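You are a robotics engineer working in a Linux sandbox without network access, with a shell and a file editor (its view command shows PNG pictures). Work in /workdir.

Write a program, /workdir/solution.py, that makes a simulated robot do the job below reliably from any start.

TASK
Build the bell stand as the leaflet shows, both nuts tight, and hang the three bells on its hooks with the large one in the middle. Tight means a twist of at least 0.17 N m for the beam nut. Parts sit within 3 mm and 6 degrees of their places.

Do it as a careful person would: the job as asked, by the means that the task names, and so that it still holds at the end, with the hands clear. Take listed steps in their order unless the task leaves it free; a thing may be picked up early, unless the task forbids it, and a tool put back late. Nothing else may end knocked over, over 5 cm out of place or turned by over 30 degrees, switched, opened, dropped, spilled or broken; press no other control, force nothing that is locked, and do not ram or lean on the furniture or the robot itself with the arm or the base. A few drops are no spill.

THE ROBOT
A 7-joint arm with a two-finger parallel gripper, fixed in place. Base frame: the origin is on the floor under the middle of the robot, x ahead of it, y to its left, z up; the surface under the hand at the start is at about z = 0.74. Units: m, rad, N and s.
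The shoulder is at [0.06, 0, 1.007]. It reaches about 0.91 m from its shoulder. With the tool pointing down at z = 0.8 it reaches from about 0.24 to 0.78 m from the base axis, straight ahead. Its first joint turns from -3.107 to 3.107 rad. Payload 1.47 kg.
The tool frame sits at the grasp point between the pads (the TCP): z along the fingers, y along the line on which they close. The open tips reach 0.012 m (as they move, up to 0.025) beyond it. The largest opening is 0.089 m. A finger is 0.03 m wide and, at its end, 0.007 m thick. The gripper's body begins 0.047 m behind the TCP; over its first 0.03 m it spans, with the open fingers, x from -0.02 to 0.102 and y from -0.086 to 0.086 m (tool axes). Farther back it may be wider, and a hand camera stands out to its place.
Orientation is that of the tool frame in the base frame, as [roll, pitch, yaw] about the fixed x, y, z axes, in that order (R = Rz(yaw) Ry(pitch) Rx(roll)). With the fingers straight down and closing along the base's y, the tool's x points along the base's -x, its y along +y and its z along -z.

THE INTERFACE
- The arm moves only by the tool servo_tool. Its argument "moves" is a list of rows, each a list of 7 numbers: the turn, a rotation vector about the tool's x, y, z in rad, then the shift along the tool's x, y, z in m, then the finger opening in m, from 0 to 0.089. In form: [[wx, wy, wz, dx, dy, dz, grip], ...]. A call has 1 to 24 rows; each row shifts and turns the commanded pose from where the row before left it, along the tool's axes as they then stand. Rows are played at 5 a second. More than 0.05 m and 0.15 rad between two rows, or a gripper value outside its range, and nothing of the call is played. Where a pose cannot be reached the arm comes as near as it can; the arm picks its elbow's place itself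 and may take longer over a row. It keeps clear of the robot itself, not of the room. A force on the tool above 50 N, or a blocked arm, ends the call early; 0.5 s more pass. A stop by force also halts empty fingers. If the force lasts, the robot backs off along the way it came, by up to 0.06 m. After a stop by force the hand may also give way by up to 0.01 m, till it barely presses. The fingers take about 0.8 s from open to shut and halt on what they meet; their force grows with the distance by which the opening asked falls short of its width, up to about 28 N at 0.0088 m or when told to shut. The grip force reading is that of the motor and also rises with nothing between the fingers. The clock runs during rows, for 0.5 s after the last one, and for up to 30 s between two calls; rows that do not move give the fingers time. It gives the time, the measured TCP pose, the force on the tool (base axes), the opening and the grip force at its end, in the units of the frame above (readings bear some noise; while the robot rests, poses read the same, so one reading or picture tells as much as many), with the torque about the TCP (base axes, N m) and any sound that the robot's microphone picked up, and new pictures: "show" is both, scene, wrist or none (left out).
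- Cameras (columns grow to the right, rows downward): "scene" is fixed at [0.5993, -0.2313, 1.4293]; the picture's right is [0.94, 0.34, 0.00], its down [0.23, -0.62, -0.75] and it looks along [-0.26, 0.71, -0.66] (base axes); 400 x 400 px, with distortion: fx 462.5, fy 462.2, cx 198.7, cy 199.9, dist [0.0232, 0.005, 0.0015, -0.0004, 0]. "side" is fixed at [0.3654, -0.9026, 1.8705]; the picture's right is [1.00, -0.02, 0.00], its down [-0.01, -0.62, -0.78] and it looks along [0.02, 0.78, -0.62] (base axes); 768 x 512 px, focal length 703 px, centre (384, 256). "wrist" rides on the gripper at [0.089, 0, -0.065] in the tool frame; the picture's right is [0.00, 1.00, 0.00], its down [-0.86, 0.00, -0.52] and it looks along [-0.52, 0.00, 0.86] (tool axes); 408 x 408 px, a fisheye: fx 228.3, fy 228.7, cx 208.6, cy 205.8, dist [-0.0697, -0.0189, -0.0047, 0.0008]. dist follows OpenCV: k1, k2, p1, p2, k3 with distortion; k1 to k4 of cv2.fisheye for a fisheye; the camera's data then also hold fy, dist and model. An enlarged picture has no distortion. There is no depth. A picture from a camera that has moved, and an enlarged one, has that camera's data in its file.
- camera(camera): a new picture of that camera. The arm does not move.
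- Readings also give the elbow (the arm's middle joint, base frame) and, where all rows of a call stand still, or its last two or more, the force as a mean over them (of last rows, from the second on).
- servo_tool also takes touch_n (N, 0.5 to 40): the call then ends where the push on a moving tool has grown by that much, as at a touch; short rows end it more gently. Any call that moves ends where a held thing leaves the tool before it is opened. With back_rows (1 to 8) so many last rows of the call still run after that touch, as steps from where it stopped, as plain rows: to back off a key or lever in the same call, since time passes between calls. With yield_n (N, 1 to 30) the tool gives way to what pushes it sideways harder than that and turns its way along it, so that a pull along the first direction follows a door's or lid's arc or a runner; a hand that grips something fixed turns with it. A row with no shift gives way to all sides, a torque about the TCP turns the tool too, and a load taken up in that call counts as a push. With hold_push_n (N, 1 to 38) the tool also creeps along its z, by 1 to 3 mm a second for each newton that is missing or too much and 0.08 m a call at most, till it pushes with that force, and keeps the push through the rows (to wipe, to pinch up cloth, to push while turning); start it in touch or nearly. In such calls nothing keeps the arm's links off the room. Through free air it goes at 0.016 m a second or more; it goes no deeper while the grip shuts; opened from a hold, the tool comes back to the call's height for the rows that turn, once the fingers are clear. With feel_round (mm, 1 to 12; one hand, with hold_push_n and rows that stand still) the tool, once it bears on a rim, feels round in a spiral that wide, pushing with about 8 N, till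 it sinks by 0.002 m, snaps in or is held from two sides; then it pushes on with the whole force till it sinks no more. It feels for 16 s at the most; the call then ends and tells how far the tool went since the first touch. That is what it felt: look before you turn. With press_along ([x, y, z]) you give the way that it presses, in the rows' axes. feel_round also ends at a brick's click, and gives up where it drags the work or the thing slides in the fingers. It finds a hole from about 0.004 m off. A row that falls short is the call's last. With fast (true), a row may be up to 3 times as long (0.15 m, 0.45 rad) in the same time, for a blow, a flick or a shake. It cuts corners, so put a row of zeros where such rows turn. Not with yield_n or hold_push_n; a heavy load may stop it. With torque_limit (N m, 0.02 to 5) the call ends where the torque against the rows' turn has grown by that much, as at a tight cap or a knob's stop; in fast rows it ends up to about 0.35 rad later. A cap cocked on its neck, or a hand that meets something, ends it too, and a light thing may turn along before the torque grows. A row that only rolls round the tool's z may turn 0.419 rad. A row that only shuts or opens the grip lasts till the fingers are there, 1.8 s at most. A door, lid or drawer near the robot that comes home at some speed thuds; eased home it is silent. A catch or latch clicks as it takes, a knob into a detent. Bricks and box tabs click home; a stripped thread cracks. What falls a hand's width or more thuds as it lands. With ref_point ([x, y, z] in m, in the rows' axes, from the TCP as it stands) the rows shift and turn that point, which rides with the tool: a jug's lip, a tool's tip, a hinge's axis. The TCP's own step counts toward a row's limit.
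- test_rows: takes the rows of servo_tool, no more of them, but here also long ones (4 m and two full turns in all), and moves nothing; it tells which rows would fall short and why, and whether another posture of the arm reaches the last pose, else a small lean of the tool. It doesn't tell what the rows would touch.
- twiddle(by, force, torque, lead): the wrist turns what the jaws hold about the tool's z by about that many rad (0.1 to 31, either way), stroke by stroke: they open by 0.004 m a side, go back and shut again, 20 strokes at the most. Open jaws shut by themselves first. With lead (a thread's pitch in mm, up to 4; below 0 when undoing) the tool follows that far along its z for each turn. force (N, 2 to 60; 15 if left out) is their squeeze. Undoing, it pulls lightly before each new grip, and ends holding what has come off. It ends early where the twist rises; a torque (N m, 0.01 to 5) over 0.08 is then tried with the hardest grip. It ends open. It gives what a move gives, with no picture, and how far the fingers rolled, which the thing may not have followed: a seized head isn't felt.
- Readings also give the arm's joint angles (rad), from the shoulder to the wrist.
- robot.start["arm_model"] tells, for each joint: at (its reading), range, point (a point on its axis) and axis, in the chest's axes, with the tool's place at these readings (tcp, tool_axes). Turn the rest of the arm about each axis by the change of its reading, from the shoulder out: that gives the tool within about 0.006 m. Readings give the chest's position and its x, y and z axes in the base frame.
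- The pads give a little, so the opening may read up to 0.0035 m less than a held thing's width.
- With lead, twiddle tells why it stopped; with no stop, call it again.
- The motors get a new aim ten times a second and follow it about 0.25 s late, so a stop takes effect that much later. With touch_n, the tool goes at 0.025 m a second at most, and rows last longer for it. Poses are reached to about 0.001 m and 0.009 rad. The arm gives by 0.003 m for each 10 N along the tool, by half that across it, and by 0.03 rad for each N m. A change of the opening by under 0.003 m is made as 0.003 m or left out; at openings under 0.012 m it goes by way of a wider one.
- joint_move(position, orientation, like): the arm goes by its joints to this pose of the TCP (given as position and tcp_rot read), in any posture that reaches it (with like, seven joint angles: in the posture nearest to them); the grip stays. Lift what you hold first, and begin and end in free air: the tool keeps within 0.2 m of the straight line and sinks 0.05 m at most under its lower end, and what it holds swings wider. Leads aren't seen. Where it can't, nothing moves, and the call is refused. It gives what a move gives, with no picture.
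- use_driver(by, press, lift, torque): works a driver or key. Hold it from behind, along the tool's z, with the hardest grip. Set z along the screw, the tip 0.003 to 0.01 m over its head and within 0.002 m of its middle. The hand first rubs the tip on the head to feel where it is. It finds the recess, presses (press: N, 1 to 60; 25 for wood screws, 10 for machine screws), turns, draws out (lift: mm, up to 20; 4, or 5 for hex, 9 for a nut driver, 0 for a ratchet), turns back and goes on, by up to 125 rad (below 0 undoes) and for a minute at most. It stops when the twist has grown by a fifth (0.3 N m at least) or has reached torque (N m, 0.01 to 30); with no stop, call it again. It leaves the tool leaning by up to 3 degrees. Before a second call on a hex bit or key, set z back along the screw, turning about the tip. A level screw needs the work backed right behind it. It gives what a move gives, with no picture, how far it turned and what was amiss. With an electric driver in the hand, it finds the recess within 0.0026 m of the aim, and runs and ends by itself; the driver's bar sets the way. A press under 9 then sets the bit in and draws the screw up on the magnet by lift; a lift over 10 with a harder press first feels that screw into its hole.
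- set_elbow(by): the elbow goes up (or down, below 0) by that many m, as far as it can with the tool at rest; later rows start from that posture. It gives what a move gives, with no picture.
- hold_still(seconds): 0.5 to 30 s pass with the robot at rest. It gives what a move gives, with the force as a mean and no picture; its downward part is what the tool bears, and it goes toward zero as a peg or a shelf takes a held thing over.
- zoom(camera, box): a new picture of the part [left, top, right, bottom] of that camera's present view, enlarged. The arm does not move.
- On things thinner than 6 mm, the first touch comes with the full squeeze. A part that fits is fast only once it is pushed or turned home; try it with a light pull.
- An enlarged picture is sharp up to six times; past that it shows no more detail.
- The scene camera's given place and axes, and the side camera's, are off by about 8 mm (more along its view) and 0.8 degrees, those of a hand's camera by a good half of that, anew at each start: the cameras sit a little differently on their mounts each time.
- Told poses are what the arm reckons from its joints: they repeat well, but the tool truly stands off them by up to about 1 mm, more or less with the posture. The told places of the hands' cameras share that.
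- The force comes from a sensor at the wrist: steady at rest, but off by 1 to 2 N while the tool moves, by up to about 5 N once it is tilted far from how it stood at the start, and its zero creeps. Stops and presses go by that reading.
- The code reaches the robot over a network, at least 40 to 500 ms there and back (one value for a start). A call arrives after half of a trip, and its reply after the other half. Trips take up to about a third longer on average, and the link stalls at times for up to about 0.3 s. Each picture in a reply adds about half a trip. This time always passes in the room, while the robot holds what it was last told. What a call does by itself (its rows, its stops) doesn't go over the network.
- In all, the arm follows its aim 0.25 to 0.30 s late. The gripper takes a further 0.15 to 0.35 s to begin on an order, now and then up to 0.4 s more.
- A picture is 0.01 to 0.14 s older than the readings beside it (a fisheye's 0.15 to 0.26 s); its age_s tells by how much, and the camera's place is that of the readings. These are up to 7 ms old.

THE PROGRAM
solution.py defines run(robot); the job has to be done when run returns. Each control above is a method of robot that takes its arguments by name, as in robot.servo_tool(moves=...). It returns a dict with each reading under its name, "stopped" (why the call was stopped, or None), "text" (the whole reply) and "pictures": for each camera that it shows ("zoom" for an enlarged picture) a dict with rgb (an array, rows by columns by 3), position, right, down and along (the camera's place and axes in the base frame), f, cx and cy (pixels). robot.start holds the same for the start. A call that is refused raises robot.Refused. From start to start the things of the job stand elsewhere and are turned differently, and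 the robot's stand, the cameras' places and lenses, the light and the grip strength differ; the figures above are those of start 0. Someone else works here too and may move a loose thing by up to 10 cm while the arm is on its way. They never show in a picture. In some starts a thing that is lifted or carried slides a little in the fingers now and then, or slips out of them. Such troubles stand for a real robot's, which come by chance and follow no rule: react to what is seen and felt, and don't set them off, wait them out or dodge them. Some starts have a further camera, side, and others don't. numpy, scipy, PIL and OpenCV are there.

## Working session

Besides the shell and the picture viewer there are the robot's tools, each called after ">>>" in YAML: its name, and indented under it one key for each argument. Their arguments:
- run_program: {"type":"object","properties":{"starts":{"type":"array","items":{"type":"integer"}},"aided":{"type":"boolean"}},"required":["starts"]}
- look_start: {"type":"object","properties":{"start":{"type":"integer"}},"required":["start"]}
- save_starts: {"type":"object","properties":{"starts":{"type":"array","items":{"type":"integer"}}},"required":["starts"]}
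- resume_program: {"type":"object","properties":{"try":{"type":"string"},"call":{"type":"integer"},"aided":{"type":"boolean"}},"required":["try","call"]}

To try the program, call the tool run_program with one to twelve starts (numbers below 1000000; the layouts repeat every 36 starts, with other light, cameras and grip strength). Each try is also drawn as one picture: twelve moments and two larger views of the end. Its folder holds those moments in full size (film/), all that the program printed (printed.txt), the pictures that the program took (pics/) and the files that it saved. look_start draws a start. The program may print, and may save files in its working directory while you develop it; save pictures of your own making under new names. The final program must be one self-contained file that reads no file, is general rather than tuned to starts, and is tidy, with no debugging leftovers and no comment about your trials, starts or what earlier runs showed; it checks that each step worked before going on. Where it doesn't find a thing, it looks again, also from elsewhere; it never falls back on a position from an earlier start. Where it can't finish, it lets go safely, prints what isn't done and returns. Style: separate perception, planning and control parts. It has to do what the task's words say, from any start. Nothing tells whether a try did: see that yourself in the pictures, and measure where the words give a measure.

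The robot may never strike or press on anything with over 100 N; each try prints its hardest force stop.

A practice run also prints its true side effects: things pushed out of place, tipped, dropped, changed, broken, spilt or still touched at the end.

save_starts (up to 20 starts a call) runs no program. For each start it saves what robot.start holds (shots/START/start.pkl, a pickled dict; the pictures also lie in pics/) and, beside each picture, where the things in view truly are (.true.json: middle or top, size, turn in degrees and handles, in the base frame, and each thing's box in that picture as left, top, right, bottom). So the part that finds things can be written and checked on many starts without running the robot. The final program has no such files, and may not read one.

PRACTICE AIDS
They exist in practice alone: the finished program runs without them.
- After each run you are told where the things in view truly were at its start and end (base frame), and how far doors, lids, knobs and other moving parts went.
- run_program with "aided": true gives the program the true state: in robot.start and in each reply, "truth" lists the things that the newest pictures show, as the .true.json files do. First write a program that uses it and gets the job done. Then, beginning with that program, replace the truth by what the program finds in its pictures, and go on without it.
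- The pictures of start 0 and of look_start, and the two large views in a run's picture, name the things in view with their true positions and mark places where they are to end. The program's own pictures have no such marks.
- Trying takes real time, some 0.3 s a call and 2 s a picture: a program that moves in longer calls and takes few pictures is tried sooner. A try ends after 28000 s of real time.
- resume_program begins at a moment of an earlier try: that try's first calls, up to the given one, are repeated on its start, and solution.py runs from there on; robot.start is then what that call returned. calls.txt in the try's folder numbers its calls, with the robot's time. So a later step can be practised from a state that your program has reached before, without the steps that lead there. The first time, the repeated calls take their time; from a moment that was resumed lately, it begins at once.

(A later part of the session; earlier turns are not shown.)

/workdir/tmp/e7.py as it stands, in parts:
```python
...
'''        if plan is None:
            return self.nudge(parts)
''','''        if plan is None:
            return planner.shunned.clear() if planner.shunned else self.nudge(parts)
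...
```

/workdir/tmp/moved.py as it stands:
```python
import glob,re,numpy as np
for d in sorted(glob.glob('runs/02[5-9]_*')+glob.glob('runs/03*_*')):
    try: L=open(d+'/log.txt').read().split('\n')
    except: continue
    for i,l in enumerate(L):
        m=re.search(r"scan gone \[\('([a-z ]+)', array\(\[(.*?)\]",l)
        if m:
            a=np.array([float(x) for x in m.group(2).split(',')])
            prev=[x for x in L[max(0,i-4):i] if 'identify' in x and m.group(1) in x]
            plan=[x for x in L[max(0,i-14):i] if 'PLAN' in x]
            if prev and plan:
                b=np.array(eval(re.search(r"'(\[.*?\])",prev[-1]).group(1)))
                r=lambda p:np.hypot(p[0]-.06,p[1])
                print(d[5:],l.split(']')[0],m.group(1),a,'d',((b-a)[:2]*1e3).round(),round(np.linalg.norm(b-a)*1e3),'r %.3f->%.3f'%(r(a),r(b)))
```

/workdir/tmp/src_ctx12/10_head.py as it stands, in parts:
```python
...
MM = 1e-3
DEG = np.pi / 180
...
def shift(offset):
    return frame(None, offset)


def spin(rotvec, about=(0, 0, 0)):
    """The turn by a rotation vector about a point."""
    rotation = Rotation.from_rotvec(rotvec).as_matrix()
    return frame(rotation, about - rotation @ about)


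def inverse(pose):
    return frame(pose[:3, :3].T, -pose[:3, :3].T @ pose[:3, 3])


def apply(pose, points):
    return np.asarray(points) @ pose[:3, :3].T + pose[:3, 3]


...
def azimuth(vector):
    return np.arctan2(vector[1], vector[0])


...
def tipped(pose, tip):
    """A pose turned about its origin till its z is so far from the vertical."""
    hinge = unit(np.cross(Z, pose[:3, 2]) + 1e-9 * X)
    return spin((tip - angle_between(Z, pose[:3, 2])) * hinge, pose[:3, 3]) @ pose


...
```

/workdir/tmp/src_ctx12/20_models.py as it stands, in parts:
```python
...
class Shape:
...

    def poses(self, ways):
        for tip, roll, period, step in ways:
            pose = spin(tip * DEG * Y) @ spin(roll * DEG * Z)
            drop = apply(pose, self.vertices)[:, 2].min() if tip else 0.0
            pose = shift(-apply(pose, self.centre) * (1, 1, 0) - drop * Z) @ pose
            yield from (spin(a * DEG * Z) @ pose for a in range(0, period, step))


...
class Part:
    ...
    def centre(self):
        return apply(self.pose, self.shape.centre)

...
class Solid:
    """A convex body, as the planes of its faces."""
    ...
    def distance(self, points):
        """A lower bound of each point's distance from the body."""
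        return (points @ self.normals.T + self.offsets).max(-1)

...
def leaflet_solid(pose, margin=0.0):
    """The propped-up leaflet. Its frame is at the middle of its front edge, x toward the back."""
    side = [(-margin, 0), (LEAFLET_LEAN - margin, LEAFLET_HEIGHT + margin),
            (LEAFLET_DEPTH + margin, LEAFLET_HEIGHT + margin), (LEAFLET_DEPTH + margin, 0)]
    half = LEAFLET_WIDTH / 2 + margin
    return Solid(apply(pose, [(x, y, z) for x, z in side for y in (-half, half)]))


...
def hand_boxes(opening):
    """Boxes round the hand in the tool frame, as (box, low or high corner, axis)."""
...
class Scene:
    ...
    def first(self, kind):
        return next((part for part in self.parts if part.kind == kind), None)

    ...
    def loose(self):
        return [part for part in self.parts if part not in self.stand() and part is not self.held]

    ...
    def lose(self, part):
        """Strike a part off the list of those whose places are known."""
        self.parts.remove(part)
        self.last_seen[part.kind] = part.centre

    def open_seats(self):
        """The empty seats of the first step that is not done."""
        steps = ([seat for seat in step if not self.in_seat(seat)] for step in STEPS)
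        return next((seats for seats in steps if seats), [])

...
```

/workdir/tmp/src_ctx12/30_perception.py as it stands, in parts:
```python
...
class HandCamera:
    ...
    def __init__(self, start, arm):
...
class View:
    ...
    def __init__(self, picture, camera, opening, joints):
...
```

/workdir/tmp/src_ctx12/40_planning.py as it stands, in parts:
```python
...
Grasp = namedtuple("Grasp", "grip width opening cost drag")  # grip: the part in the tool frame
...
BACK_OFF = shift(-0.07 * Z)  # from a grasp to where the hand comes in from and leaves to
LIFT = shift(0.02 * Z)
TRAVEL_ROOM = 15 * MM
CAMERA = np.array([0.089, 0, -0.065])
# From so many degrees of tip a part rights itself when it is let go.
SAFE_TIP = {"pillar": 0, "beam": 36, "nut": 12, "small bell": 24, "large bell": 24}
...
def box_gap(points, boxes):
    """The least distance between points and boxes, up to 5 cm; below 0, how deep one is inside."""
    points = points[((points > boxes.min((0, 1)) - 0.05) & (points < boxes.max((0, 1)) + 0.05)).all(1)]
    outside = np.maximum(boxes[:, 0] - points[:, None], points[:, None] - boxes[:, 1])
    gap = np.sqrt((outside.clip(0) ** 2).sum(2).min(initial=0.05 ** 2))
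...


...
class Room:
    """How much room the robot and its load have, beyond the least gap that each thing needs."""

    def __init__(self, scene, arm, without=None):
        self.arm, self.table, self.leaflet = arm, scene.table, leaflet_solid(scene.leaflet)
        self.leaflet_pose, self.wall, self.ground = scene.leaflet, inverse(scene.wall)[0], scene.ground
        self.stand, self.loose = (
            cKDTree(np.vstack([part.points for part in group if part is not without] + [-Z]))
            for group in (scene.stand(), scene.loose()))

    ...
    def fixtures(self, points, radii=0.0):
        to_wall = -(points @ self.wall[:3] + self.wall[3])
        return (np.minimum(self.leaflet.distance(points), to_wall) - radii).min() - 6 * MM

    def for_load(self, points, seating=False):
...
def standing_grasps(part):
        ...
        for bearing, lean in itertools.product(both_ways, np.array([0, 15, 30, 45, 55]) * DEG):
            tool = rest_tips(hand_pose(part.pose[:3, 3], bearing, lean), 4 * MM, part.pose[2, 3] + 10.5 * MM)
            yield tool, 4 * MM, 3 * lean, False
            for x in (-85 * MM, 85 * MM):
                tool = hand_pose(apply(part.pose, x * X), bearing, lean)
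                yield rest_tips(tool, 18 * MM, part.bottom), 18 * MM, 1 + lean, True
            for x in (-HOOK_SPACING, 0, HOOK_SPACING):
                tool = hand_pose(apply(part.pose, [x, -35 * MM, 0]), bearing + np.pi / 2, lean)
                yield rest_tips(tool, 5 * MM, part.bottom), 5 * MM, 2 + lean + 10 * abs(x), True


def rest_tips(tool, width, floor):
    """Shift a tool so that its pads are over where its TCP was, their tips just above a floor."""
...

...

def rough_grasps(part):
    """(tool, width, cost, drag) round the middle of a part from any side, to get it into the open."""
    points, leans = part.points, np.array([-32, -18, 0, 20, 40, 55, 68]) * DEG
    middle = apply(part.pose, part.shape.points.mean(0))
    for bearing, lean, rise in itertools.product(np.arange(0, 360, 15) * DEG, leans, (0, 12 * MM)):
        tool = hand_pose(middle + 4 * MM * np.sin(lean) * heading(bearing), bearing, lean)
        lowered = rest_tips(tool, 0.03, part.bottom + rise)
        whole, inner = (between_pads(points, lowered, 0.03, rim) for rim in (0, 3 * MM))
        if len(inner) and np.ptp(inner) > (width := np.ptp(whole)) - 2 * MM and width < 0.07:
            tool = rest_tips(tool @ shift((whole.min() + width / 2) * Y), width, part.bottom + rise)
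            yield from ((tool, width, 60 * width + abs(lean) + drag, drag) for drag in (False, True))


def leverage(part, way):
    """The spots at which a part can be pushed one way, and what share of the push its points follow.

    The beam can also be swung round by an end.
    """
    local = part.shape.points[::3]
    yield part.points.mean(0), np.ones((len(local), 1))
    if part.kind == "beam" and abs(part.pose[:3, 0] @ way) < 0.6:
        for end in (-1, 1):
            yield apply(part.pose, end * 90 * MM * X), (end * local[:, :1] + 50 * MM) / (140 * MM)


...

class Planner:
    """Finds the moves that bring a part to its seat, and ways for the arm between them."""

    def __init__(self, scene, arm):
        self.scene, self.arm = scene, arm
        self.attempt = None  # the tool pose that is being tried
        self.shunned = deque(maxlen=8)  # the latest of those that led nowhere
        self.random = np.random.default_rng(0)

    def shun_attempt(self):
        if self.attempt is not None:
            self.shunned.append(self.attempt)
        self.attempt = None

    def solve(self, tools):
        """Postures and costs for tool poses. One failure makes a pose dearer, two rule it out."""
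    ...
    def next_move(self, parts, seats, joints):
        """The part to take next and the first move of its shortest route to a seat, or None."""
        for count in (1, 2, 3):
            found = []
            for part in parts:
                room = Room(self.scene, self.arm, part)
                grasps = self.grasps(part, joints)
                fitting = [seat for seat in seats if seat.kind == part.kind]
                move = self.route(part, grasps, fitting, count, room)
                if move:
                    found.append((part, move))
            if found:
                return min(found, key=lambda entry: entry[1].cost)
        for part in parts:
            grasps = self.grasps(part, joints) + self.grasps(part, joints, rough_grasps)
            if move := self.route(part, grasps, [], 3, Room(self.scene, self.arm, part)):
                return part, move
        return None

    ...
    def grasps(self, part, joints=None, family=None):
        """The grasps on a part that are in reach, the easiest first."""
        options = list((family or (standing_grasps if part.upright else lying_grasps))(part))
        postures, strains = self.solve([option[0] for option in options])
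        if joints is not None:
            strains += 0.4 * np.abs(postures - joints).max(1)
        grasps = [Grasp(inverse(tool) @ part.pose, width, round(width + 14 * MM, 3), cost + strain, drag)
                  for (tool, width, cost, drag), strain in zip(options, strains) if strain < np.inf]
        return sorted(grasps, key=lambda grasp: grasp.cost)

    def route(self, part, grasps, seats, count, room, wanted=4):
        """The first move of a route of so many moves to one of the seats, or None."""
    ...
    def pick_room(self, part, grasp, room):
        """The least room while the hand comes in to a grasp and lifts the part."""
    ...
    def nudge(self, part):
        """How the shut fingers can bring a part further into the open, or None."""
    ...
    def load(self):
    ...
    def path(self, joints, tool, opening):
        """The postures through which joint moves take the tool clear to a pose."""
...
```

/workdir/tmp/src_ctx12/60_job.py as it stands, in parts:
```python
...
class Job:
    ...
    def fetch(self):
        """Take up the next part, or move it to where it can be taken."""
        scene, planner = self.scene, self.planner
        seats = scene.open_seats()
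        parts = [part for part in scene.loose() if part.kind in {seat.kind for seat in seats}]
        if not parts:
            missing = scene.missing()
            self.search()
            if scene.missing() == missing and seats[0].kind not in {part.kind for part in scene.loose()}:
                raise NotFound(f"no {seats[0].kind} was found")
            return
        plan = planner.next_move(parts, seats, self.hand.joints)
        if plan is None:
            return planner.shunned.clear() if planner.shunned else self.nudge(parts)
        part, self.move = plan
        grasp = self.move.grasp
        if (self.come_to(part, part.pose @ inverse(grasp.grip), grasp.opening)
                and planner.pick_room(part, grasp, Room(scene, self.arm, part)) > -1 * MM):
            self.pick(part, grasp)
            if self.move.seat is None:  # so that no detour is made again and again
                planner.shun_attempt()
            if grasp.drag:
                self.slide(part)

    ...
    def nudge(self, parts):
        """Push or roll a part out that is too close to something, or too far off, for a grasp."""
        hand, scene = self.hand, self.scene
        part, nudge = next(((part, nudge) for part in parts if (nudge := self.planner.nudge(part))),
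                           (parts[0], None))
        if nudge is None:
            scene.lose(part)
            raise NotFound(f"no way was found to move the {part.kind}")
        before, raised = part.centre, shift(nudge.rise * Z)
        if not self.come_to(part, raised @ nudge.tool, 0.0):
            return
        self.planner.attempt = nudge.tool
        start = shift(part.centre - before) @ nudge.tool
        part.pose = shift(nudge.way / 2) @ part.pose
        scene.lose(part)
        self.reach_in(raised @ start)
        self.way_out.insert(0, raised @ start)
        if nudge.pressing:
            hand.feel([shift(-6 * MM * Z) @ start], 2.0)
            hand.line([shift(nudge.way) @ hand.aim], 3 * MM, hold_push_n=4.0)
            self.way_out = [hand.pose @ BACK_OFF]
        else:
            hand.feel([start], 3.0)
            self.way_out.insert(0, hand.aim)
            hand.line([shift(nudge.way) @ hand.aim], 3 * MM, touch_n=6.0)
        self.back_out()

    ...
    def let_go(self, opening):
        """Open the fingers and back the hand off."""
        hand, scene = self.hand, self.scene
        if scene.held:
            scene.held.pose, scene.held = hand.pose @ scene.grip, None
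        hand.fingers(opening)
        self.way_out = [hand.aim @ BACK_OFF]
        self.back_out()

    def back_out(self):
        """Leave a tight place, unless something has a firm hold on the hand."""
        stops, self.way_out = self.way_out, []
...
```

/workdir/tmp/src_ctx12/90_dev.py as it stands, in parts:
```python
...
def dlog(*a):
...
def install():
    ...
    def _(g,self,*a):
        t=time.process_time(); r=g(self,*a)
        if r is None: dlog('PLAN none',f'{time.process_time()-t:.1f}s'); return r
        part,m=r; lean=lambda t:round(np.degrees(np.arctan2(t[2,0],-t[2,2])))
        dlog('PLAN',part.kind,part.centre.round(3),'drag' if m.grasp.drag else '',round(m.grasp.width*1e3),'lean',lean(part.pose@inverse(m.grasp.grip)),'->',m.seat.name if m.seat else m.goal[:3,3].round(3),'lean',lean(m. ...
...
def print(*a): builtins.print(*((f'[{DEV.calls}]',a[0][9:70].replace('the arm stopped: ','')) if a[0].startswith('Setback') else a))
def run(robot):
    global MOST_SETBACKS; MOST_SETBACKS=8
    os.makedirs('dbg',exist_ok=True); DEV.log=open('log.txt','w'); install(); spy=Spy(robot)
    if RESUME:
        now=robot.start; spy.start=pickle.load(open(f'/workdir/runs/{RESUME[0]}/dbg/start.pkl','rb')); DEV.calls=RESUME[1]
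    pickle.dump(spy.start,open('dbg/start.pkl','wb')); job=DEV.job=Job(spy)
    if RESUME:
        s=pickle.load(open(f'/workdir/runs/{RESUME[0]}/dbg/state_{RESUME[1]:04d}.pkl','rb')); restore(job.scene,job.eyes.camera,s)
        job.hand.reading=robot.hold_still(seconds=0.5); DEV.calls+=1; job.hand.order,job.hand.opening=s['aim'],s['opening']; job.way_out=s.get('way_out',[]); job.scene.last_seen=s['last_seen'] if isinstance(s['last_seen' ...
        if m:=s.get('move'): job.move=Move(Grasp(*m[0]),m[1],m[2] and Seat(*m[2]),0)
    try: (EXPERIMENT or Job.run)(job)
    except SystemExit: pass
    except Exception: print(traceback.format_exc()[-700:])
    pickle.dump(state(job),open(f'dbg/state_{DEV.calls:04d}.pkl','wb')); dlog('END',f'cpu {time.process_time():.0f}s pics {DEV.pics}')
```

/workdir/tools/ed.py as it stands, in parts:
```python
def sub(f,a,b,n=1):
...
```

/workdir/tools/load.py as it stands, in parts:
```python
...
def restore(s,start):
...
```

View /workdir/tmp/m.png

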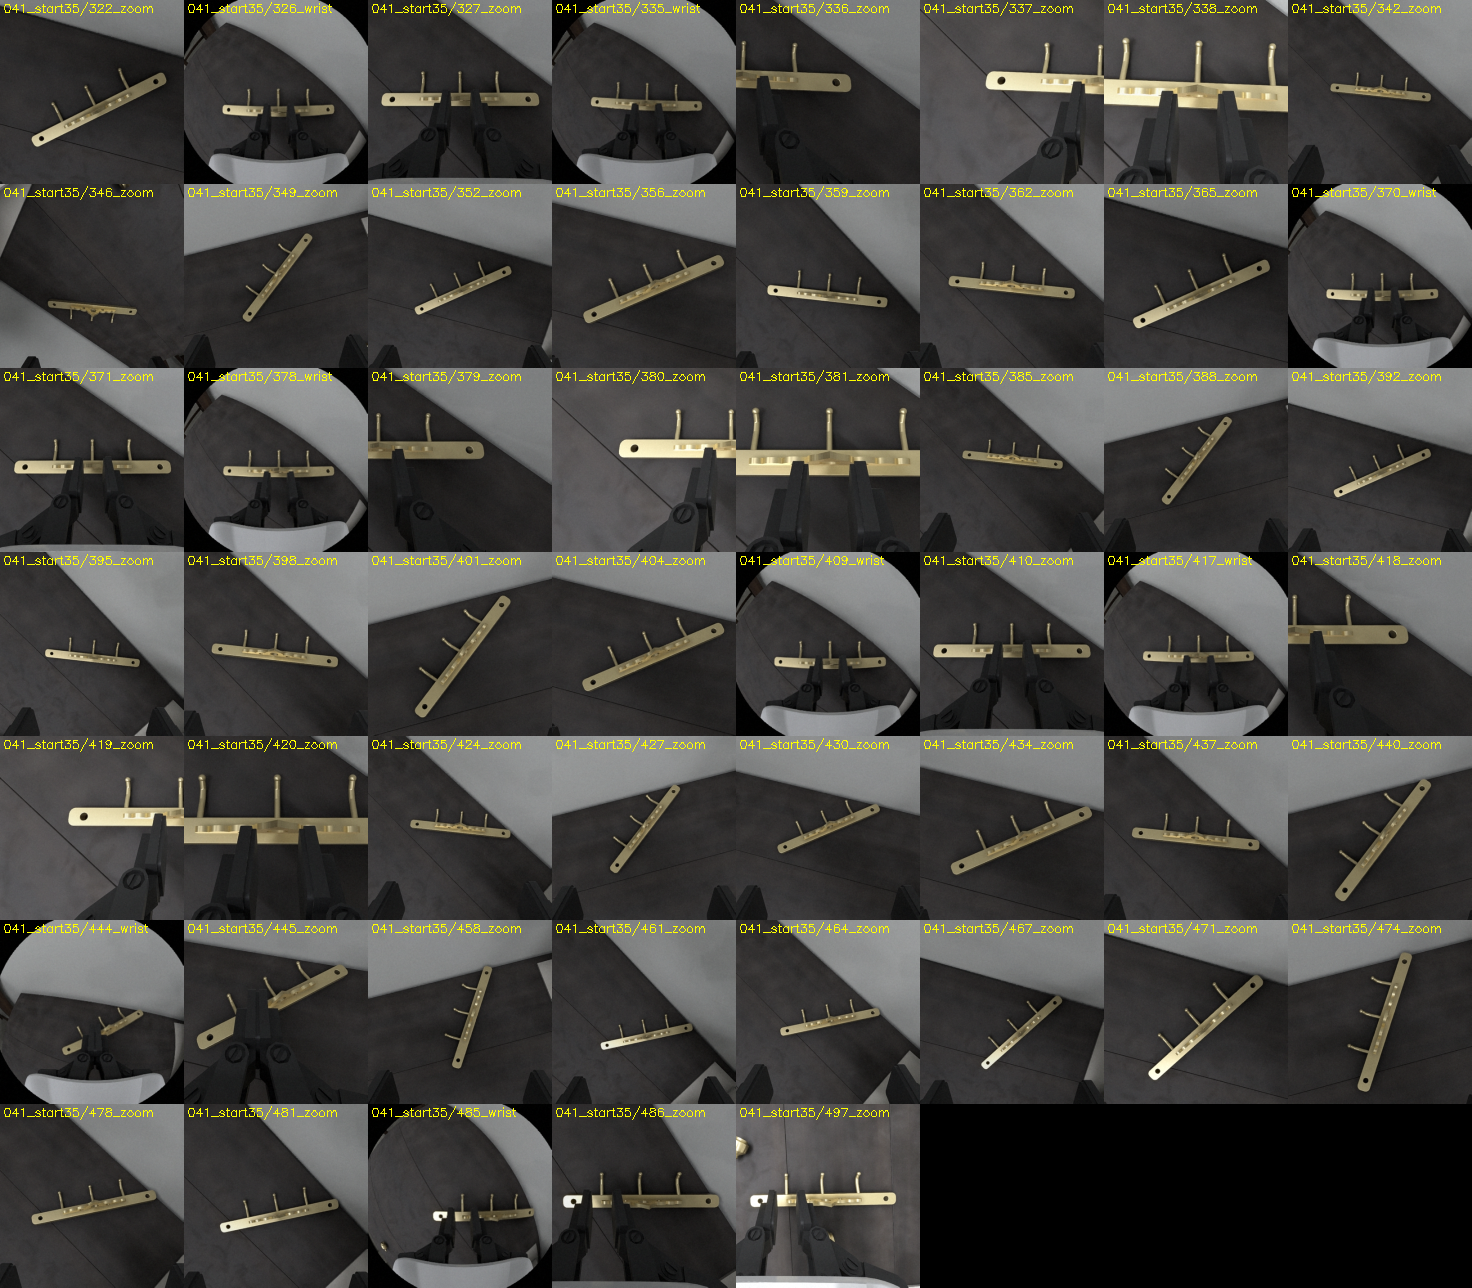

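```bash
cd /workdir && P=runs/041_start33/pics; python3 tools/mont.py tmp/m.png 9 0.42 $(ls $P/*.png | awk -F/ '{split($NF,a,"_"); if (a[1]>=582 && a[1]<=800) print}' | head -63); grep -n "LOW\|PLAN" runs/042_start33/log.txt | tail -12 | cut -c1-250; sed -n '/def examine/,/^    def check/p' src/30_perception.py | head -50
```

```text
469:[466 875s] PLAN nut [0.364 0.497 0.757]  25 lean 0 -> first nut lean 0 cost 1.6 0.1s
483:[479 894s] LOW [1, 1, 1, 1, 1, 1, 1, 1, 1, 1, 1, 1, 1, 1, 1, 1, 1, 1, 1, 1, 1, 1, 1, 1, 1, 1, 1, 2, 10, 11, 12, 15, 16, 16, 17, 17, 17, 17, 17, 17] 0.4s
524:[518 1163s] PLAN small bell [0.533 0.001 0.77 ]  26 lean 10 -> second small bell lean 10 cost 2.4 0.6s
536:[529 1177s] LOW [1, 1, 1, 1, 1, 1, 1, 1, 3, 7, 7, 7, 7, 7, 9] 0.3s
555:[546 1199s] PLAN small bell [0.542 0.134 0.769]  26 lean 10 -> first small bell lean 10 cost 1.9 0.5s
567:[557 1211s] LOW [1, 1, 1, 1, 1, 6, 7, 7, 7, 7, 7, 7, 7, 7, 7, 7, 7, 7, 7, 9] 0.4s
587:[575 1235s] PLAN large bell [0.345 0.16  0.774]  26 lean 10 -> large bell lean 10 cost 2.9 0.3s
598:[585 1247s] LOW [1, 1, 1, 2, 2, 2, 2, 3, 4, 5, 6, 5, 5, 6, 8] 0.4s
622:[619 1320s] PLAN large bell [0.387 0.238 0.775]  40 lean -32 -> [0.512 0.088 0.74 ] lean -32 cost 7.6 3.0s
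635:[631 1358s] LOW [16, 16, 13, 13, 7, 1, 1, 1, 1, 1, 1, 1, 1, 1, 1, 2] 0.4s
648:[643 1377s] PLAN large bell [0.512 0.087 0.775]  26 lean 10 -> large bell lean 10 cost 2.5 0.4s
660:[654 1392s] LOW [1, 1, 1, 1, 1, 1, 1, 1, 2, 2, 4, 4, 5, 5, 6, 8] 0.4s
    def examine(self, views, part, place, radius):
        """Fit a part to views from several sides, however it lies round a place.

        Returns the share of its outline that has edges there.
        """
        scene = self.scene
        sceneries = [Scenery(view, scene, scene.besides(part)) for view in views if view]
        if len(sceneries) < 2:
            return 0.0
        poses = sweep(sceneries, part.shape, scene.landing_spots(part.kind, place, radius))
        poses += [scene.seat_pose(seat) @ spin(turn * Z) for seat in scene.open_seats()
                  for turn in (0, np.pi) if seat.kind == part.kind]
        agreement, pose = free_fit(sceneries, part, poses + [part.pose])
        if pose is not None:
            part.pose, part.examined = pose, True
            part.pose = scene.settled(part)
        return agreement

    def fit(self, part, priors_in, search, needed=0.65, margin=0.05):
        """The part's pose in a new close-up, or None if it does not show where it is expected.

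        priors_in gives the likely poses for a view. Small changes are tried first, and a larger
        one has to fit better by a margin; in clutter, where edges match by chance, by more.
        """
        view = self.view(part.points[::10], search + (12 if part is self.scene.held else 4) * MM)
        if view is None:
            return None
        scenery, best = Scenery(view, self.scene, self.scene.besides(part)), None
        priors = priors_in(view)
        for prior, reach in [(priors[0], 1.5 * MM), (priors[0], 5 * MM)] + [(p, search) for p in priors]:
            pose, matches = fit_pose([scenery], part.shape, prior, reach)
            agreement, count = support(matches)
            agreement -= 0.15 * (reach > 1.5 * MM and count < 80)
            if agreement > needed and count > 20 and brass_share(scenery, part.shape, pose)[1] > 0.8:
                best, needed = pose, agreement + margin
            if needed > 0.9 + margin:
                break
        return best

    def locate(self, part, search=6 * MM, needed=0.65):
        """Measure where a part rests. Returns whether it was found."""
        poses, margin = [self.scene.settled(part)], 0.05
        if part.kind == "nut" and not part.upright:  # end on, it looks much the same either way round
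            poses, margin = poses + [spin(np.pi * Z, apply(poses[0], 11.5 * MM * Z)) @ poses[0]], 0.02
        if part.kind == "beam":  # most of its outline also matches one hook further along
            poses += [poses[0] @ shift(x * X) for x in (-HOOK_SPACING, HOOK_SPACING)]
        priors = [resting_prior(part.shape, pose) for pose in poses]
        pose = self.fit(part, lambda view: priors, search, needed, margin)
        if pose is not None and part.kind == "base":
            self.scene.move_base(pose)
```

View /workdir/tmp/m.png

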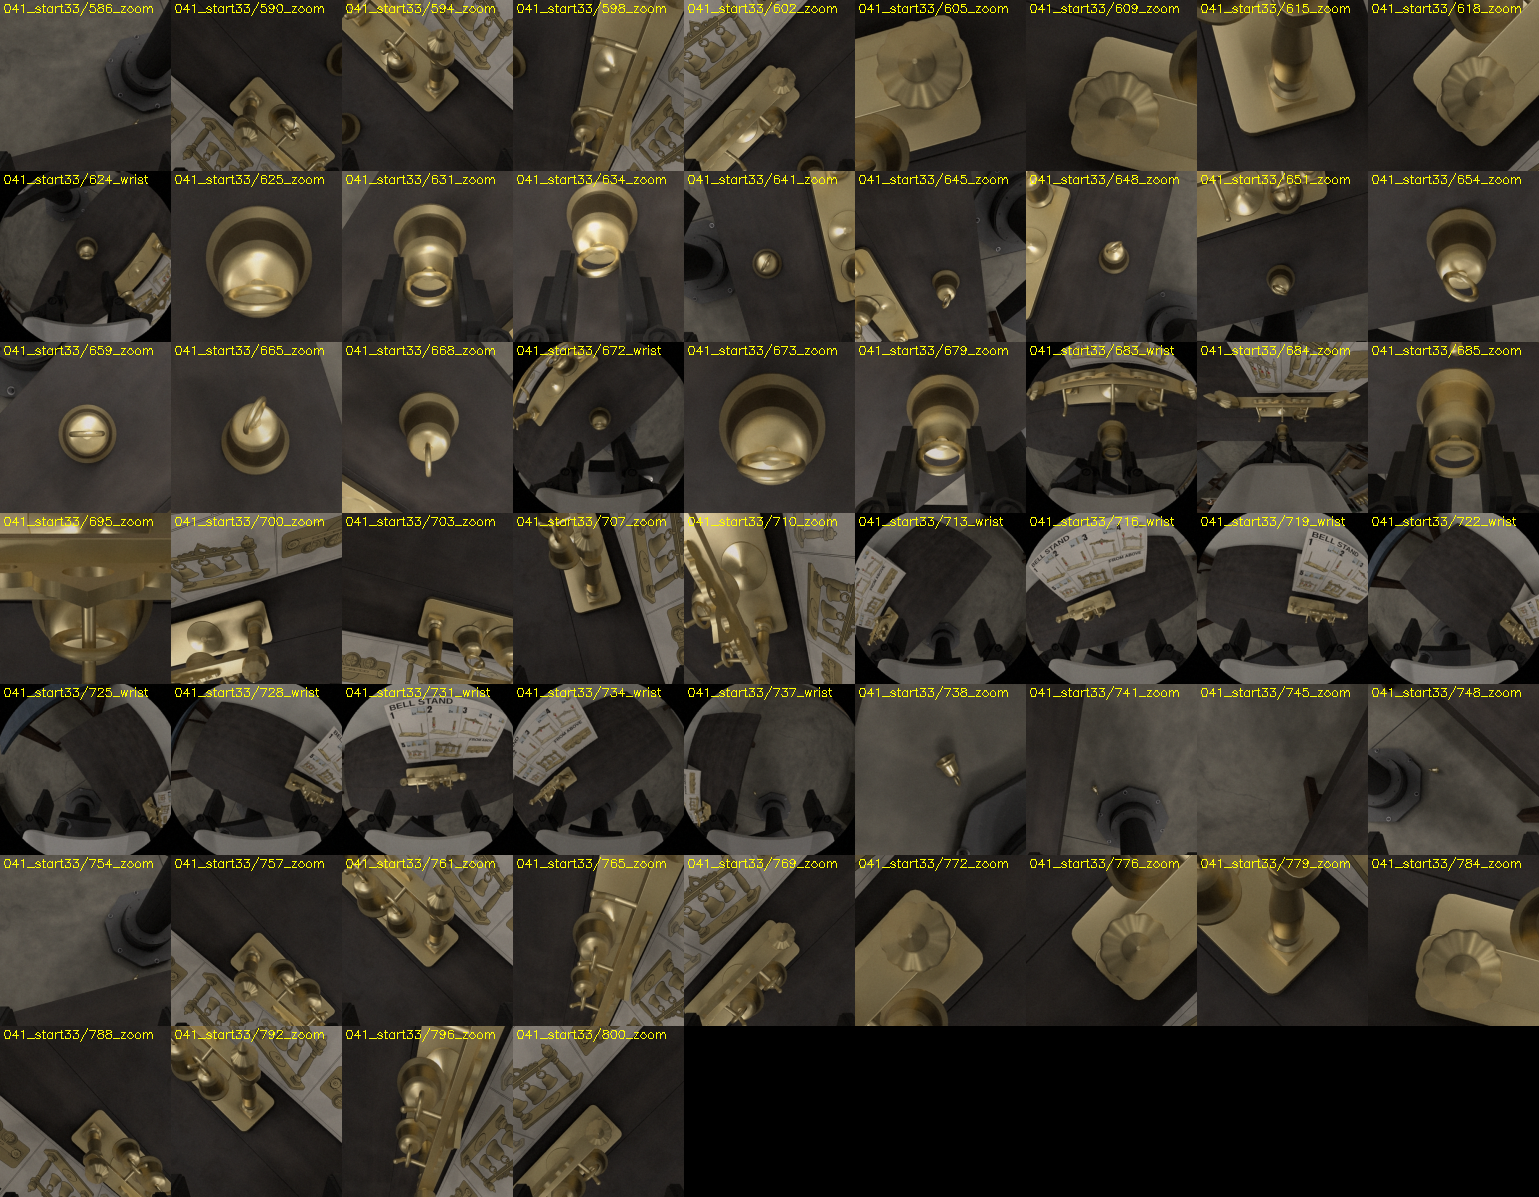

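```bash
cd /workdir && sed -n '/^def sweep/,/^class Eyes/p' src/30_perception.py; sed -n '/^class Part/,/^LEAFLET_WIDTH/p' src/20_models.py | tail -60; grep -n "Room(" src/*.py tools/*.py | cut -c1-170; cat tools/ed.py; cat tools/moved.py
```

```text
def sweep(sceneries, shape, spots, count=14):
    """The resting poses at some spots whose outlines have the most edges in all the views."""
    middle, found = np.median(spots, axis=0), []
    offsets = (spots - middle).astype(np.float32)
    maps = [edge_evidence(s, 3 * MM * s.view.focal / s.view.project(middle)[1]) for s in sceneries]
    for rest in shape.rests + shape.leans:
        pose, scores = shift(middle) @ rest, np.zeros(len(spots))
        for scenery, evidence in zip(sceneries, maps):
            view = scenery.view
            points, _, normals, inner = outline(view, shape, pose)
            pick = np.flatnonzero(~inner)[::max((~inner).sum() // 24, 1)]
            layers = np.round(np.arctan2(normals[pick, 1], normals[pick, 0]) * 8 / np.pi).astype(int) % 8
            layers = np.concatenate([layers, np.repeat([8, 9], len(pick[::2]))])
            rim = apply(inverse(view.pose) @ pose, points[pick])
            across = np.pad(normals[pick[::2]], ((0, 0), (0, 1))) * MM
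            local = np.vstack([rim, rim[::2] - 2 * across, rim[::2] + 4 * across]).astype(np.float32)
            local = local + (offsets @ view.pose[:3, :3]).astype(np.float32)[:, None]
            scale = view.focal / np.maximum(local[..., 2], 5 * MM)
            u, v = (np.clip(scale * local[..., k] + view.centre[k] + 0.5, 0, view.size[k] - 1).astype(int)
                    for k in (0, 1))
            scores += evidence[v, u, layers].sum(1) / max(len(layers), 1)
        for _ in range(3):
            best = scores.argmax()
            found.append((scores[best], shift(offsets[best]) @ pose))
            scores[np.linalg.norm(spots - spots[best], axis=1) < 0.015] = 0
    chosen = []
    for _, pose in sorted(found, key=lambda entry: -entry[0]):
        alike = [other for other in chosen if np.linalg.norm(apply(pose - other, shape.centre)) < 0.02]
        if len(chosen) < count and len(alike) < count // 2 and not any(
                np.linalg.norm(turn_between(pose, other)) < 20 * DEG for other in alike):
            chosen.append(pose)
    return chosen


def free_fit(sceneries, part, poses):
    """The best fit of a part that may lie any way, starting from each of some poses.

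    Returns the share of its outline that has edges, each view being allowed a little play, and its pose.
    """
    shape, best, scene = part.shape, (0.0, None), sceneries[0].scene
    others = cKDTree(np.vstack([other.points for other in sceneries[0].parts] + [-Z]))
    for pose in poses:
        for search in (8 * MM, 3 * MM):
            prior = Prior(pose, np.repeat([8 * MM, 0.25], 3), np.eye(3), apply(pose, shape.centre))
            pose, matches = fit_pose(sceneries, shape, prior, search)
        if part.kind in BELLS and support(matches)[0] > 0.55:
            pose, matches = fit_ring(sceneries, shape, prior._replace(pose=pose))
        points = apply(pose, shape.points)
        depth = np.maximum(scene.table - points[:, 2], -sceneries[0].leaflet.distance(points)).max()
        agreement, count = support(matches)
        if (agreement > 0.7 * best[0] and count > 40 and depth < 5 * MM
                and (others.query(points)[0] < 2 * MM).mean() < 0.25):
            play = prior._replace(pose=pose, sigmas=np.repeat([0.3 * MM, 1e-3], 3))
            agreement = support([fit_pose([scenery], shape, play, 0)[1][0] for scenery in sceneries])[0]
            best = max(best, (agreement, pose), key=lambda entry: entry[0])
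    return best


def calibrate(camera, base, views, matches, table):
    """Fit the camera's mount, the joints' offsets and the base's pose to its edges in some views.

    Each view is allowed a little play. Returns the table's height; the rest is set in place.
    """
    prior = resting_prior(base.shape, shift((table - base.bottom) * Z) @ base.pose, 0.03, 0.3 * MM)
    sigmas = np.concatenate([np.repeat([6 * MM, 0.01], 3), [2 * MM], prior.sigmas, [0.004] * 5,
                             *[np.repeat([0.12 * MM, 0.0005], 3)] * len(matches)])

    def settle(values):
        camera.error, camera.arm.offsets = values[:6], np.pad(values[13:18], 1)
        base.pose = shift(values[6] * Z) @ displaced(prior, values[7:13])
        for view in views:
            view.tool = camera.arm.amend(view.told_tool, view.joints)
        return table + values[6]

    def misses(scaled):
        values = scaled * sigmas
        settle(values)
        rows = [scaled] + [(view.tool - view.told_tool)[:3, 3] / (1.5 * MM) for view in views]
        for match, play in zip(matches, values[18:].reshape(-1, 6)):
            pose = shift(play[:3]) @ spin(play[3:], match.view.tool[:3, 3]) @ base.pose
            pixels, depth = match.view.project(apply(pose, match.points))
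            miss = ((pixels - match.pixels) * match.normals).sum(1) * depth / match.view.focal
            weights = match.weights / (1 + match.offsets ** 2)
            rows.append(miss / (0.15 * MM) * np.sqrt(6 * weights / max(weights.sum(), 20)))
        return np.concatenate(rows)

    return settle(least_squares(misses, np.zeros(len(sigmas)), method="lm").x * sigmas)


def whiteness(views, points, leaflet=None):
    """How much lighter than the table some points look, from 0 to 1; 0.5 where they don't show."""
    total, seen = np.zeros((2, len(points)))
    for view in views:
        eye, (pixels, depth) = view.pose[:3, 3], view.project(points)
        weight = view.sample(view.free, pixels, False) * (depth > 0.1)
        weight = weight / np.maximum(np.linalg.norm(points - eye, axis=1), 0.1) ** 6
        if leaflet is not None:
            weight *= ~leaflet.hides(eye, points)
        total += weight * np.clip(view.sample(view.light, pixels) - 1.4, 0, 1)
        seen += weight
    return np.where(seen > 0, total / np.maximum(seen, 1e-6), 0.5).astype(np.float32)


def find_leaflet(views, table):
    """The leaflet's pose, from its bright front edge on the dark table, or None."""
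    cell, half = 4 * MM, 275
    axis = (np.arange(2 * half + 1) - half) * cell
    ground = np.dstack([*np.meshgrid(axis, axis), np.full((len(axis),) * 2, table)])
    white = whiteness(views, ground.reshape(-1, 3)).reshape(ground.shape[:2])
    width = int(round(LEAFLET_WIDTH / cell))
    end = width // 2
    best = (0.35, None)
    for bearing in np.arange(-180, 180, 1.0):
        turning = cv2.getRotationMatrix2D((half, half), bearing, 1)
        turned = cv2.warpAffine(white, turning, white.shape, borderValue=0.5)[:, half:]
        strip, spot = cv2.blur(turned, (3, width - 4)), cv2.blur(turned, (3, 5))
        behind, corner = np.roll(strip, -2, 1), np.roll(spot, -3, 1)
        edges = [behind - np.roll(strip, 2, 1)]
        edges += [np.roll(corner, side * (end - 3), 0) - np.roll(corner, side * (end + 3), 0)
                  for side in (-1, 1)]
        _, score, _, (x, y) = cv2.minMaxLoc(0.6 * np.minimum.reduce(edges) + 0.4 * edges[0])
        if score > best[0]:
            best = (score, spin(bearing * DEG * Z) @ shift([x * cell, (y - half) * cell, table]))
    return best[1]


def find_wall(views, leaflet):
    """A pose on the table's back edge, x into the wall; at the leaflet's back if none shows."""
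    depths, beside = np.arange(-8, 60) * 3 * MM + LEAFLET_DEPTH, np.arange(-0.6, 0.6, 0.01)
    grid = np.array(list(itertools.product(depths, beside[np.abs(beside) > 0.23], [0])))
    best = (0.1, leaflet @ shift(LEAFLET_DEPTH * X))
    for turn in np.arange(-4, 4.1, 0.5) * DEG:
        pose = leaflet @ spin(turn * Z)
        white = whiteness(views, apply(pose, grid), leaflet_solid(leaflet, 15 * MM))
        profile = white.reshape(len(depths), -1).mean(1)
        rise = profile[4:] - profile[:-4]
        if rise.max() > best[0]:
            best = (rise.max(), pose @ shift(depths[rise.argmax() + 2] * X))
    return best[1]


class Eyes:
class Part:
    """One thing of the kit: loose, held, or in its seat on the stand."""

    def __init__(self, kind, pose, shape=None, members=None):
        self.kind, self.pose, self.shape = kind, pose, shape or SHAPES[kind]
        self.members = members or [self]
        self.seat, self.tight = None, False
        self.examined = False  # whether its pose comes from several sides at once
        self.corrections = 0  # how often it has been turned in its seat

    @property
    def centre(self):
        return apply(self.pose, self.shape.centre)

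    @property
    def points(self):
        return apply(self.pose, self.shape.points)

    @property
    def tip(self):
        return angle_between(Z, self.pose[:3, 2])

    @property
    def upright(self):
        return self.tip < 20 * DEG

    @property
    def lies_plainly(self):
        """Whether it stands, or lies on its side in the usual way."""
        return min(abs(self.tip - tip) for tip in self.shape.tips[:2]) < 5 * DEG

    @property
    def bottom(self):
        """The height at which it rests."""
        return self.pose[2, 3] if self.tip < 2 * DEG else apply(self.pose, self.shape.vertices)[:, 2].min()


class Solid:
    """A convex body, as the planes of its faces."""

    def __init__(self, corners):
        planes = np.unique(ConvexHull(corners).equations.round(6), axis=0)
        self.normals, self.offsets = planes[:, :3], planes[:, 3]

    def distance(self, points):
        """A lower bound of each point's distance from the body."""
        return (points @ self.normals.T + self.offsets).max(-1)

    def hides(self, eye, points):
        """Whether the body is in the line of sight from the eye to each point."""
        start, rate = self.normals @ eye + self.offsets, (points - eye) @ self.normals.T
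        with np.errstate(divide="ignore", invalid="ignore"):
            crossing = -start / rate
        enter = np.where(rate < 0, crossing, 0).max(1).clip(0)
        leave = np.where(rate >= 0, crossing, 1).min(1).clip(None, 1)
        return enter < leave


LEAFLET_WIDTH, LEAFLET_DEPTH, LEAFLET_HEIGHT, LEAFLET_LEAN = 0.42, 0.193, 0.265, 0.14
src/40_planning.py:288:                room = Room(self.scene, self.arm, part)
src/40_planning.py:298:            if move := self.route(part, grasps, [], 3, Room(self.scene, self.arm, part)):
src/40_planning.py:304:        part, room = self.scene.held, Room(self.scene, self.arm)
src/40_planning.py:488:        room, with_part = Room(self.scene, self.arm, part), Room(self.scene, self.arm)
src/40_planning.py:507:        room = Room(self.scene, self.arm, part)
src/40_planning.py:517:        scene, room = self.scene, Room(self.scene, self.arm)
src/40_planning.py:540:        scene, room, load = self.scene, Room(self.scene, self.arm), self.load()
src/40_planning.py:612:        room, load, goal = Room(self.scene, self.arm), self.load(), postures[0]
src/60_job.py:185:                and planner.pick_room(part, grasp, Room(scene, self.arm, part)) > -1 * MM):
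src/60_job.py:322:                and self.planner.place_room(part, self.move, Room(self.scene, self.arm)) > -1 * MM)
tools/bench.py:10:        if seat.kind=='beam': pose=min((pose,pose@spin(np.pi*Z)),key=lambda b:pl.hook_cost(b,Room(sc,arm,p)))
tools/bench.py:12:    part=next(p for p in sc.loose() if p.kind==kind); room=Room(sc,arm,part); base=sc.first('base').pose; sh=part.shape
tools/bench.py:48:            room=Room(sc,arm,part); gs=pl.grasps(part)+pl.grasps(part,None,rough_grasps)
tools/moved.py:23:    room=Room(sc,arm,p)
tools/why.py:17:    n,sc,arm,pl,part,seats,on=scene_for(kind,np.random.default_rng(i)); room=Room(sc,arm,part); base=sc.first('base').pose; rows=[]
tools/why2.py:4:    n,sc,arm,pl,part,seats,on=scene_for(kind,np.random.default_rng(i)); room=Room(sc,arm,part); base=sc.first('base').pose; rows=[]; opts=[]
def sub(f,a,b,n=1):
    s=open(f).read(); assert s.count(a)>=1,(f,a); assert n!=1 or s.count(a)==1,(f,a,s.count(a)); open(f,'w').write(s.replace(a,b))
H='src/10_head.py'; M='src/20_models.py'; J='src/60_job.py'; P='src/40_planning.py'; E='src/30_perception.py'; C='src/50_control.py'; D='src/90_dev.py'
# moved.py KINDS SHARD NSHARDS : displace each part as "someone" might, see whether a plan exists
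exec(open('/workdir/tools/load.py').read())
def first_states():
    seen={}
    for d in sorted(glob.glob('/workdir/runs/03[0368]_*')+glob.glob('/workdir/runs/02[79]_*'),reverse=True):
        n=int(d.split('start')[1])%36
        if n not in seen and 'The stand is built' in open(d+'/printed.txt').read(): seen[n]=os.path.basename(d)
    return dict(sorted(seen.items()))
def cases(kinds):
    for n,run in first_states().items():
        done=set()
        for f in sorted(glob.glob(f'/workdir/runs/{run}/dbg/state_*.pkl')):
            call=int(f[-8:-4]); s=pickle.load(open(f,'rb'))
            if not s['ground'] or s['held'] is not None: continue
            start=pickle.load(open(f'/workdir/runs/{run}/dbg/start.pkl','rb')); sc,cam=restore(s,start); seats=sc.open_seats()
            if not seats or seats[0].kind in done: continue
            done|={x.kind for x in seats}
            for i,p in enumerate(sc.parts):
                if p in sc.loose() and p.kind in {x.kind for x in seats} and p.kind.split()[-1] in kinds:
                    for a in range(0,360,30): yield n,run,call,i,a,s,start
def setup(s,start,i,a,dist=0.085):
    sc,cam=restore(s,start); arm=cam.arm; p=sc.parts[i]; p.pose=shift(dist*heading(a*DEG))@p.pose
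    room=Room(sc,arm,p)
    if room.for_load(p.points[::3]+0.005*Z)<0.006: return None
    # on the table: no nearer to the front edge than anything stood
    front=min(apply(inverse(sc.leaflet),q.points)[:,0].min() for q in restore(s,start)[0].parts)
    if apply(inverse(sc.leaflet),p.points)[:,0].min()<front-0.03: return None
    return sc,arm,p
if __name__=='__main__':
    kinds=sys.argv[1].split(','); k,N=map(int,sys.argv[2:4])
    for j,(n,run,call,i,a,s,start) in enumerate(cases(kinds)):
        if j%N!=k: continue
        x=setup(s,start,i,a)
        if not x: continue
        sc,arm,p=x; pl=Planner(sc,arm); t=time.time(); seats=sc.open_seats()
        r=np.linalg.norm((p.centre-arm.shoulder)[:2]); rmin=np.linalg.norm((p.points-arm.shoulder)[:,:2],axis=1).min()
        m=pl.next_move([p],seats,s['joints']); res='plan' if m else 'nudge' if pl.nudge(p) else 'NONE'
        print(res,n,run,call,i,a,p.kind,f'r {r:.3f} rmin {rmin:.3f}',f'{time.time()-t:.1f}s',(f'drag {m[1].grasp.drag} cost {m[1].cost:.1f}' if m else ''),flush=True)
```

```bash
cd /workdir && cat > tmp/e1.py <<'E'
exec(open('tools/ed.py').read())
# --- parts do not overlap
sub(M,'''    def poses(self, ways):
''','''    def encloses(self, points, depth):
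        """Whether any of some points lies so deep inside the shape."""
        points = points[np.linalg.norm(points - self.centre, axis=1) < self.radius]
        return any((Solid(piece * MM).distance(points) < -depth).any() for piece in self.pieces)

    def poses(self, ways):
''')
sub(E,'''    others = cKDTree(np.vstack([other.points for other in sceneries[0].parts] + [-Z]))
    for pose in poses:
''','''    others = cKDTree(np.vstack([other.points for other in sceneries[0].parts] + [-Z]))
    solid = np.vstack([other.points for other in sceneries[0].parts if other.kind != "base"] + [-Z])
    for pose in poses:
''')
sub(E,'''                and (others.query(points)[0] < 2 * MM).mean() < 0.25):
''','''                and (others.query(points)[0] < 2 * MM).mean() < 0.25
                and not shape.encloses(apply(inverse(pose), solid), 4 * MM)):
''')
# --- leeway
sub(P,'''TRAVEL_ROOM = 15 * MM
''','''TRAVEL_ROOM = 15 * MM
LEEWAYS = np.array([6, 4, 2]) * MM  # the gap kept from the leaflet and the wall: as a rule, and in a pinch
''')
sub(P,'''    def __init__(self, scene, arm, without=None):
        self.arm, self.table, self.leaflet = arm, scene.table, leaflet_solid(scene.leaflet)
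''','''    def __init__(self, scene, arm, without=None, leeway=LEEWAYS[0]):
        self.arm, self.leeway = arm, leeway
        self.table, self.leaflet = scene.table, leaflet_solid(scene.leaflet)
''')
sub(P,'''- radii).min() - 6 * MM
''','''- radii).min() - self.leeway
''')
sub(P,'''                yield rest_tips(tool, 5 * MM, part.bottom), 5 * MM, 2 + lean + 10 * abs(x), True
''','''                tool = rest_tips(tool, 5 * MM, part.bottom)
                if box_gap(apply(inverse(tool), part.points), hand_boxes(0.02)) > 4 * MM:  # off the crest
                    yield tool, 5 * MM, 2 + lean + 10 * abs(x), True
''')
sub(P,'''def rough_grasps(part):
    """(tool, width, cost, drag) round the middle of a part from any side, to get it into the open."""
    points, leans = part.points, np.array([-32, -18, 0, 20, 40, 55, 68]) * DEG
    middle = apply(part.pose, part.shape.points.mean(0))
    for bearing, lean, rise in itertools.product(np.arange(0, 360, 15) * DEG, leans, (0, 12 * MM)):
''','''def rough_grasps(part, step=15, leans=(-32, -18, 0, 20, 40, 55, 68)):
    """(tool, width, cost, drag) round the middle of a part from any side, to get it into the open."""
    points, middle = part.points, apply(part.pose, part.shape.points.mean(0))
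    bearings, leans = np.arange(0, 360, step) * DEG, np.array(leans) * DEG
    for bearing, lean, rise in itertools.product(bearings, leans, (0, 12 * MM)):
''')
sub(P,'''def leverage(part, way):
''','''def fine_grasps(part):
    """Rough grasps at closely spaced angles, for where there is hardly any room."""
    return rough_grasps(part, 4, (-25, -10, 10, 30, 40, 47, 53, 58, 63))


def leverage(part, way):
''')
sub(P,'''        self.random = np.random.default_rng(0)

    def shun_attempt(self):
''','''        self.pinch = 0  # which of the leeways is kept
        self.random = np.random.default_rng(0)

    def room(self, without=None):
        return Room(self.scene, self.arm, without, LEEWAYS[self.pinch])

    def ask_less(self):
        """Allow smaller gaps, or else what has failed before. Returns whether that allows more."""
        self.pinch = (self.pinch + 1) % len(LEEWAYS)
        more = bool(self.pinch or self.shunned)
        if not self.pinch:
            self.shunned.clear()
        return more

    def shun_attempt(self):
''')
s=open(P).read()
a,b=s.split('class Planner:')
head,rest=b.split('    def shun_attempt(self):')
rest=rest.replace('Room(self.scene, self.arm, part)','self.room(part)').replace('Room(self.scene, self.arm)','self.room()')
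open(P,'w').write(a+'class Planner:'+head+'    def shun_attempt(self):'+rest)
sub(P,'''        """The part to take next and the first move of its shortest route to a seat, or None."""
        for count in (1, 2, 3):
''','''        """The part to take next and the first move of its shortest route to a seat, or None.

        Parts near the stand are taken sooner, which clears the way for the others.
        """
        def effort(part, move):
            return move.cost + 10 * np.linalg.norm(part.centre - self.scene.first("base").centre)

        for count in (1, 2, 3):
''')
sub(P,'''                room = self.room(part)
                grasps = self.grasps(part, joints)
                fitting = [seat for seat in seats if seat.kind == part.kind]
                move = self.route(part, grasps, fitting, count, room)
                if move:
                    found.append((part, move))
            if found:
                return min(found, key=lambda entry: entry[1].cost)
        for part in parts:
            grasps = self.grasps(part, joints) + self.grasps(part, joints, rough_grasps)
''','''                fitting = [seat for seat in seats if seat.kind == part.kind]
                if move := self.route(part, self.grasps(part, joints), fitting, count, self.room(part)):
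                    found.append((part, move))
            if found:
                return min(found, key=lambda entry: effort(*entry))
        for part in parts:
            family = fine_grasps if self.pinch else rough_grasps
            grasps = self.grasps(part, joints) + self.grasps(part, joints, family)
''')
sub(P,'''        grasps = [Grasp(inverse(tool) @ part.pose, width, round(width + 14 * MM, 3), cost + strain, drag)
''','''        play = 2 * (LEEWAYS[self.pinch] + 1 * MM)
        grasps = [Grasp(inverse(tool) @ part.pose, width, round(width + play, 3), cost + strain, drag)
''')
sub(J,'''            return planner.shunned.clear() if planner.shunned else self.nudge(parts)
''','''            return self.nudge(parts)
''')
sub(J,'Room(scene, self.arm, part)','planner.room(part)')
sub(J,'Room(self.scene, self.arm)','self.planner.room()')
sub(J,'''        if nudge is None:
            scene.lose(part)
''','''        if nudge is None and self.planner.ask_less():
            return
        if nudge is None:
            scene.lose(part)
''')
sub(J,'''        self.way_out = [hand.aim @ BACK_OFF]
        self.back_out()

    def back_out(self):
''','''        self.way_out, self.planner.pinch = [hand.aim @ BACK_OFF], 0
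        self.back_out()

    def back_out(self):
''')
sub(D,"job.hand.order,job.hand.opening=s['aim'],s['opening'];","job.hand.order,job.hand.opening=(s['aim'],s['opening']) if np.linalg.norm(np.subtract(s['position'],job.hand.reading['position']))<.005 else (job.hand.told_pose,job.hand.width);")
sub(D,"if r is None: dlog('PLAN none',","if r is None: dlog('PLAN none',self.pinch,")
E
python3 tmp/e1.py && cat > tmp/t24.py <<'E'
exec(open('/workdir/tools/load.py').read())
d='/workdir/runs/042_start34/dbg/'; start=pickle.load(open(d+'start.pkl','rb'))
def ladder(sc,arm,p,joints,verbose=True):
    pl=Planner(sc,arm)
    while True:
        t=time.time(); m=pl.next_move([p],sc.open_seats(),joints)
        if m:
            mv=m[1]; tool=p.pose@inverse(mv.grasp.grip); q=arm.solve([tool])[0][0]
            try: path=len(pl.path(joints,tool@BACK_OFF,mv.grasp.opening))
            except NoWay: path='NOPATH'
            return f"pinch {pl.pinch} plan drag={mv.grasp.drag} w {mv.grasp.width*1e3:.0f}/{mv.grasp.opening*1e3:.0f} lean {np.degrees(np.arccos(-tool[2,2])):.0f} az {np.degrees(azimuth(tool[:3,2])):.0f} room {pl.pick_room(p,mv.grasp,pl.room(p))*1e3:.1f} q4 {q[3]:.2f} to {((mv.goal-p.pose)[:2,3]*1e3).round()} path {path} {time.time()-t:.0f}s"
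        n=pl.nudge(p)
        if n: return f'pinch {pl.pinch} nudge {(n.way*1e3).round()} {time.time()-t:.0f}s'
        if not pl.ask_less(): return f'NONE {time.time()-t:.0f}s'
if __name__=='__main__':
  for tip,dx,dy,dyaw in [(123,0,0,0),(93,0,0,0),(93,.002,-.002,0),(93,.003,.003,0),(93,-.003,.003,5),(93,.005,-.005,-5),(93,.01,-.01,0),(93,0,0,45),(93,0,0,90),(93,0,0,135),(93,0,0,180),(93,.01,.01,0)]:
    s=pickle.load(open(d+f'state_0212.pkl','rb')); sc,cam=restore(s,start); arm=cam.arm
    nut=[p for p in sc.loose() if p.kind=='nut' and p.centre[1]>.8][0]
    nut.pose=spin(dyaw*DEG*Z)@tipped(nut.pose,tip*DEG); nut.pose=shift(np.array([.273+dx,.821+dy,0])-nut.centre*(1,1,0)+(sc.table-nut.bottom)*Z)@nut.pose
    print(tip,dx,dy,dyaw,ladder(sc,arm,nut,s['joints']),flush=True)
E
OPENBLAS_NUM_THREADS=1 python3 tmp/t24.py
```

```text
123 0 0 0 pinch 2 plan drag=False w 27/33 lean 58 az 36 room 1.3 q4 0.65 to [-236. -125.] path 2 2s
93 0 0 0 pinch 2 plan drag=False w 27/33 lean 58 az 36 room 1.0 q4 0.66 to [-233. -125.] path 2 1s
93 0.002 -0.002 0 NONE 4s
93 0.003 0.003 0 pinch 2 plan drag=False w 27/33 lean 63 az 36 room 1.6 q4 0.66 to [-181. -194.] path 2 2s
93 -0.003 0.003 5 pinch 1 plan drag=False w 27/37 lean 58 az 36 room 0.8 q4 0.62 to [-233. -123.] path 2 1s
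93 0.005 -0.005 -5 NONE 4s
93 0.01 -0.01 0 NONE 4s
93 0 0 45 NONE 4s
93 0 0 90 NONE 4s
93 0 0 135 NONE 4s
93 0 0 180 NONE 5s
93 0.01 0.01 0 NONE 5s
```

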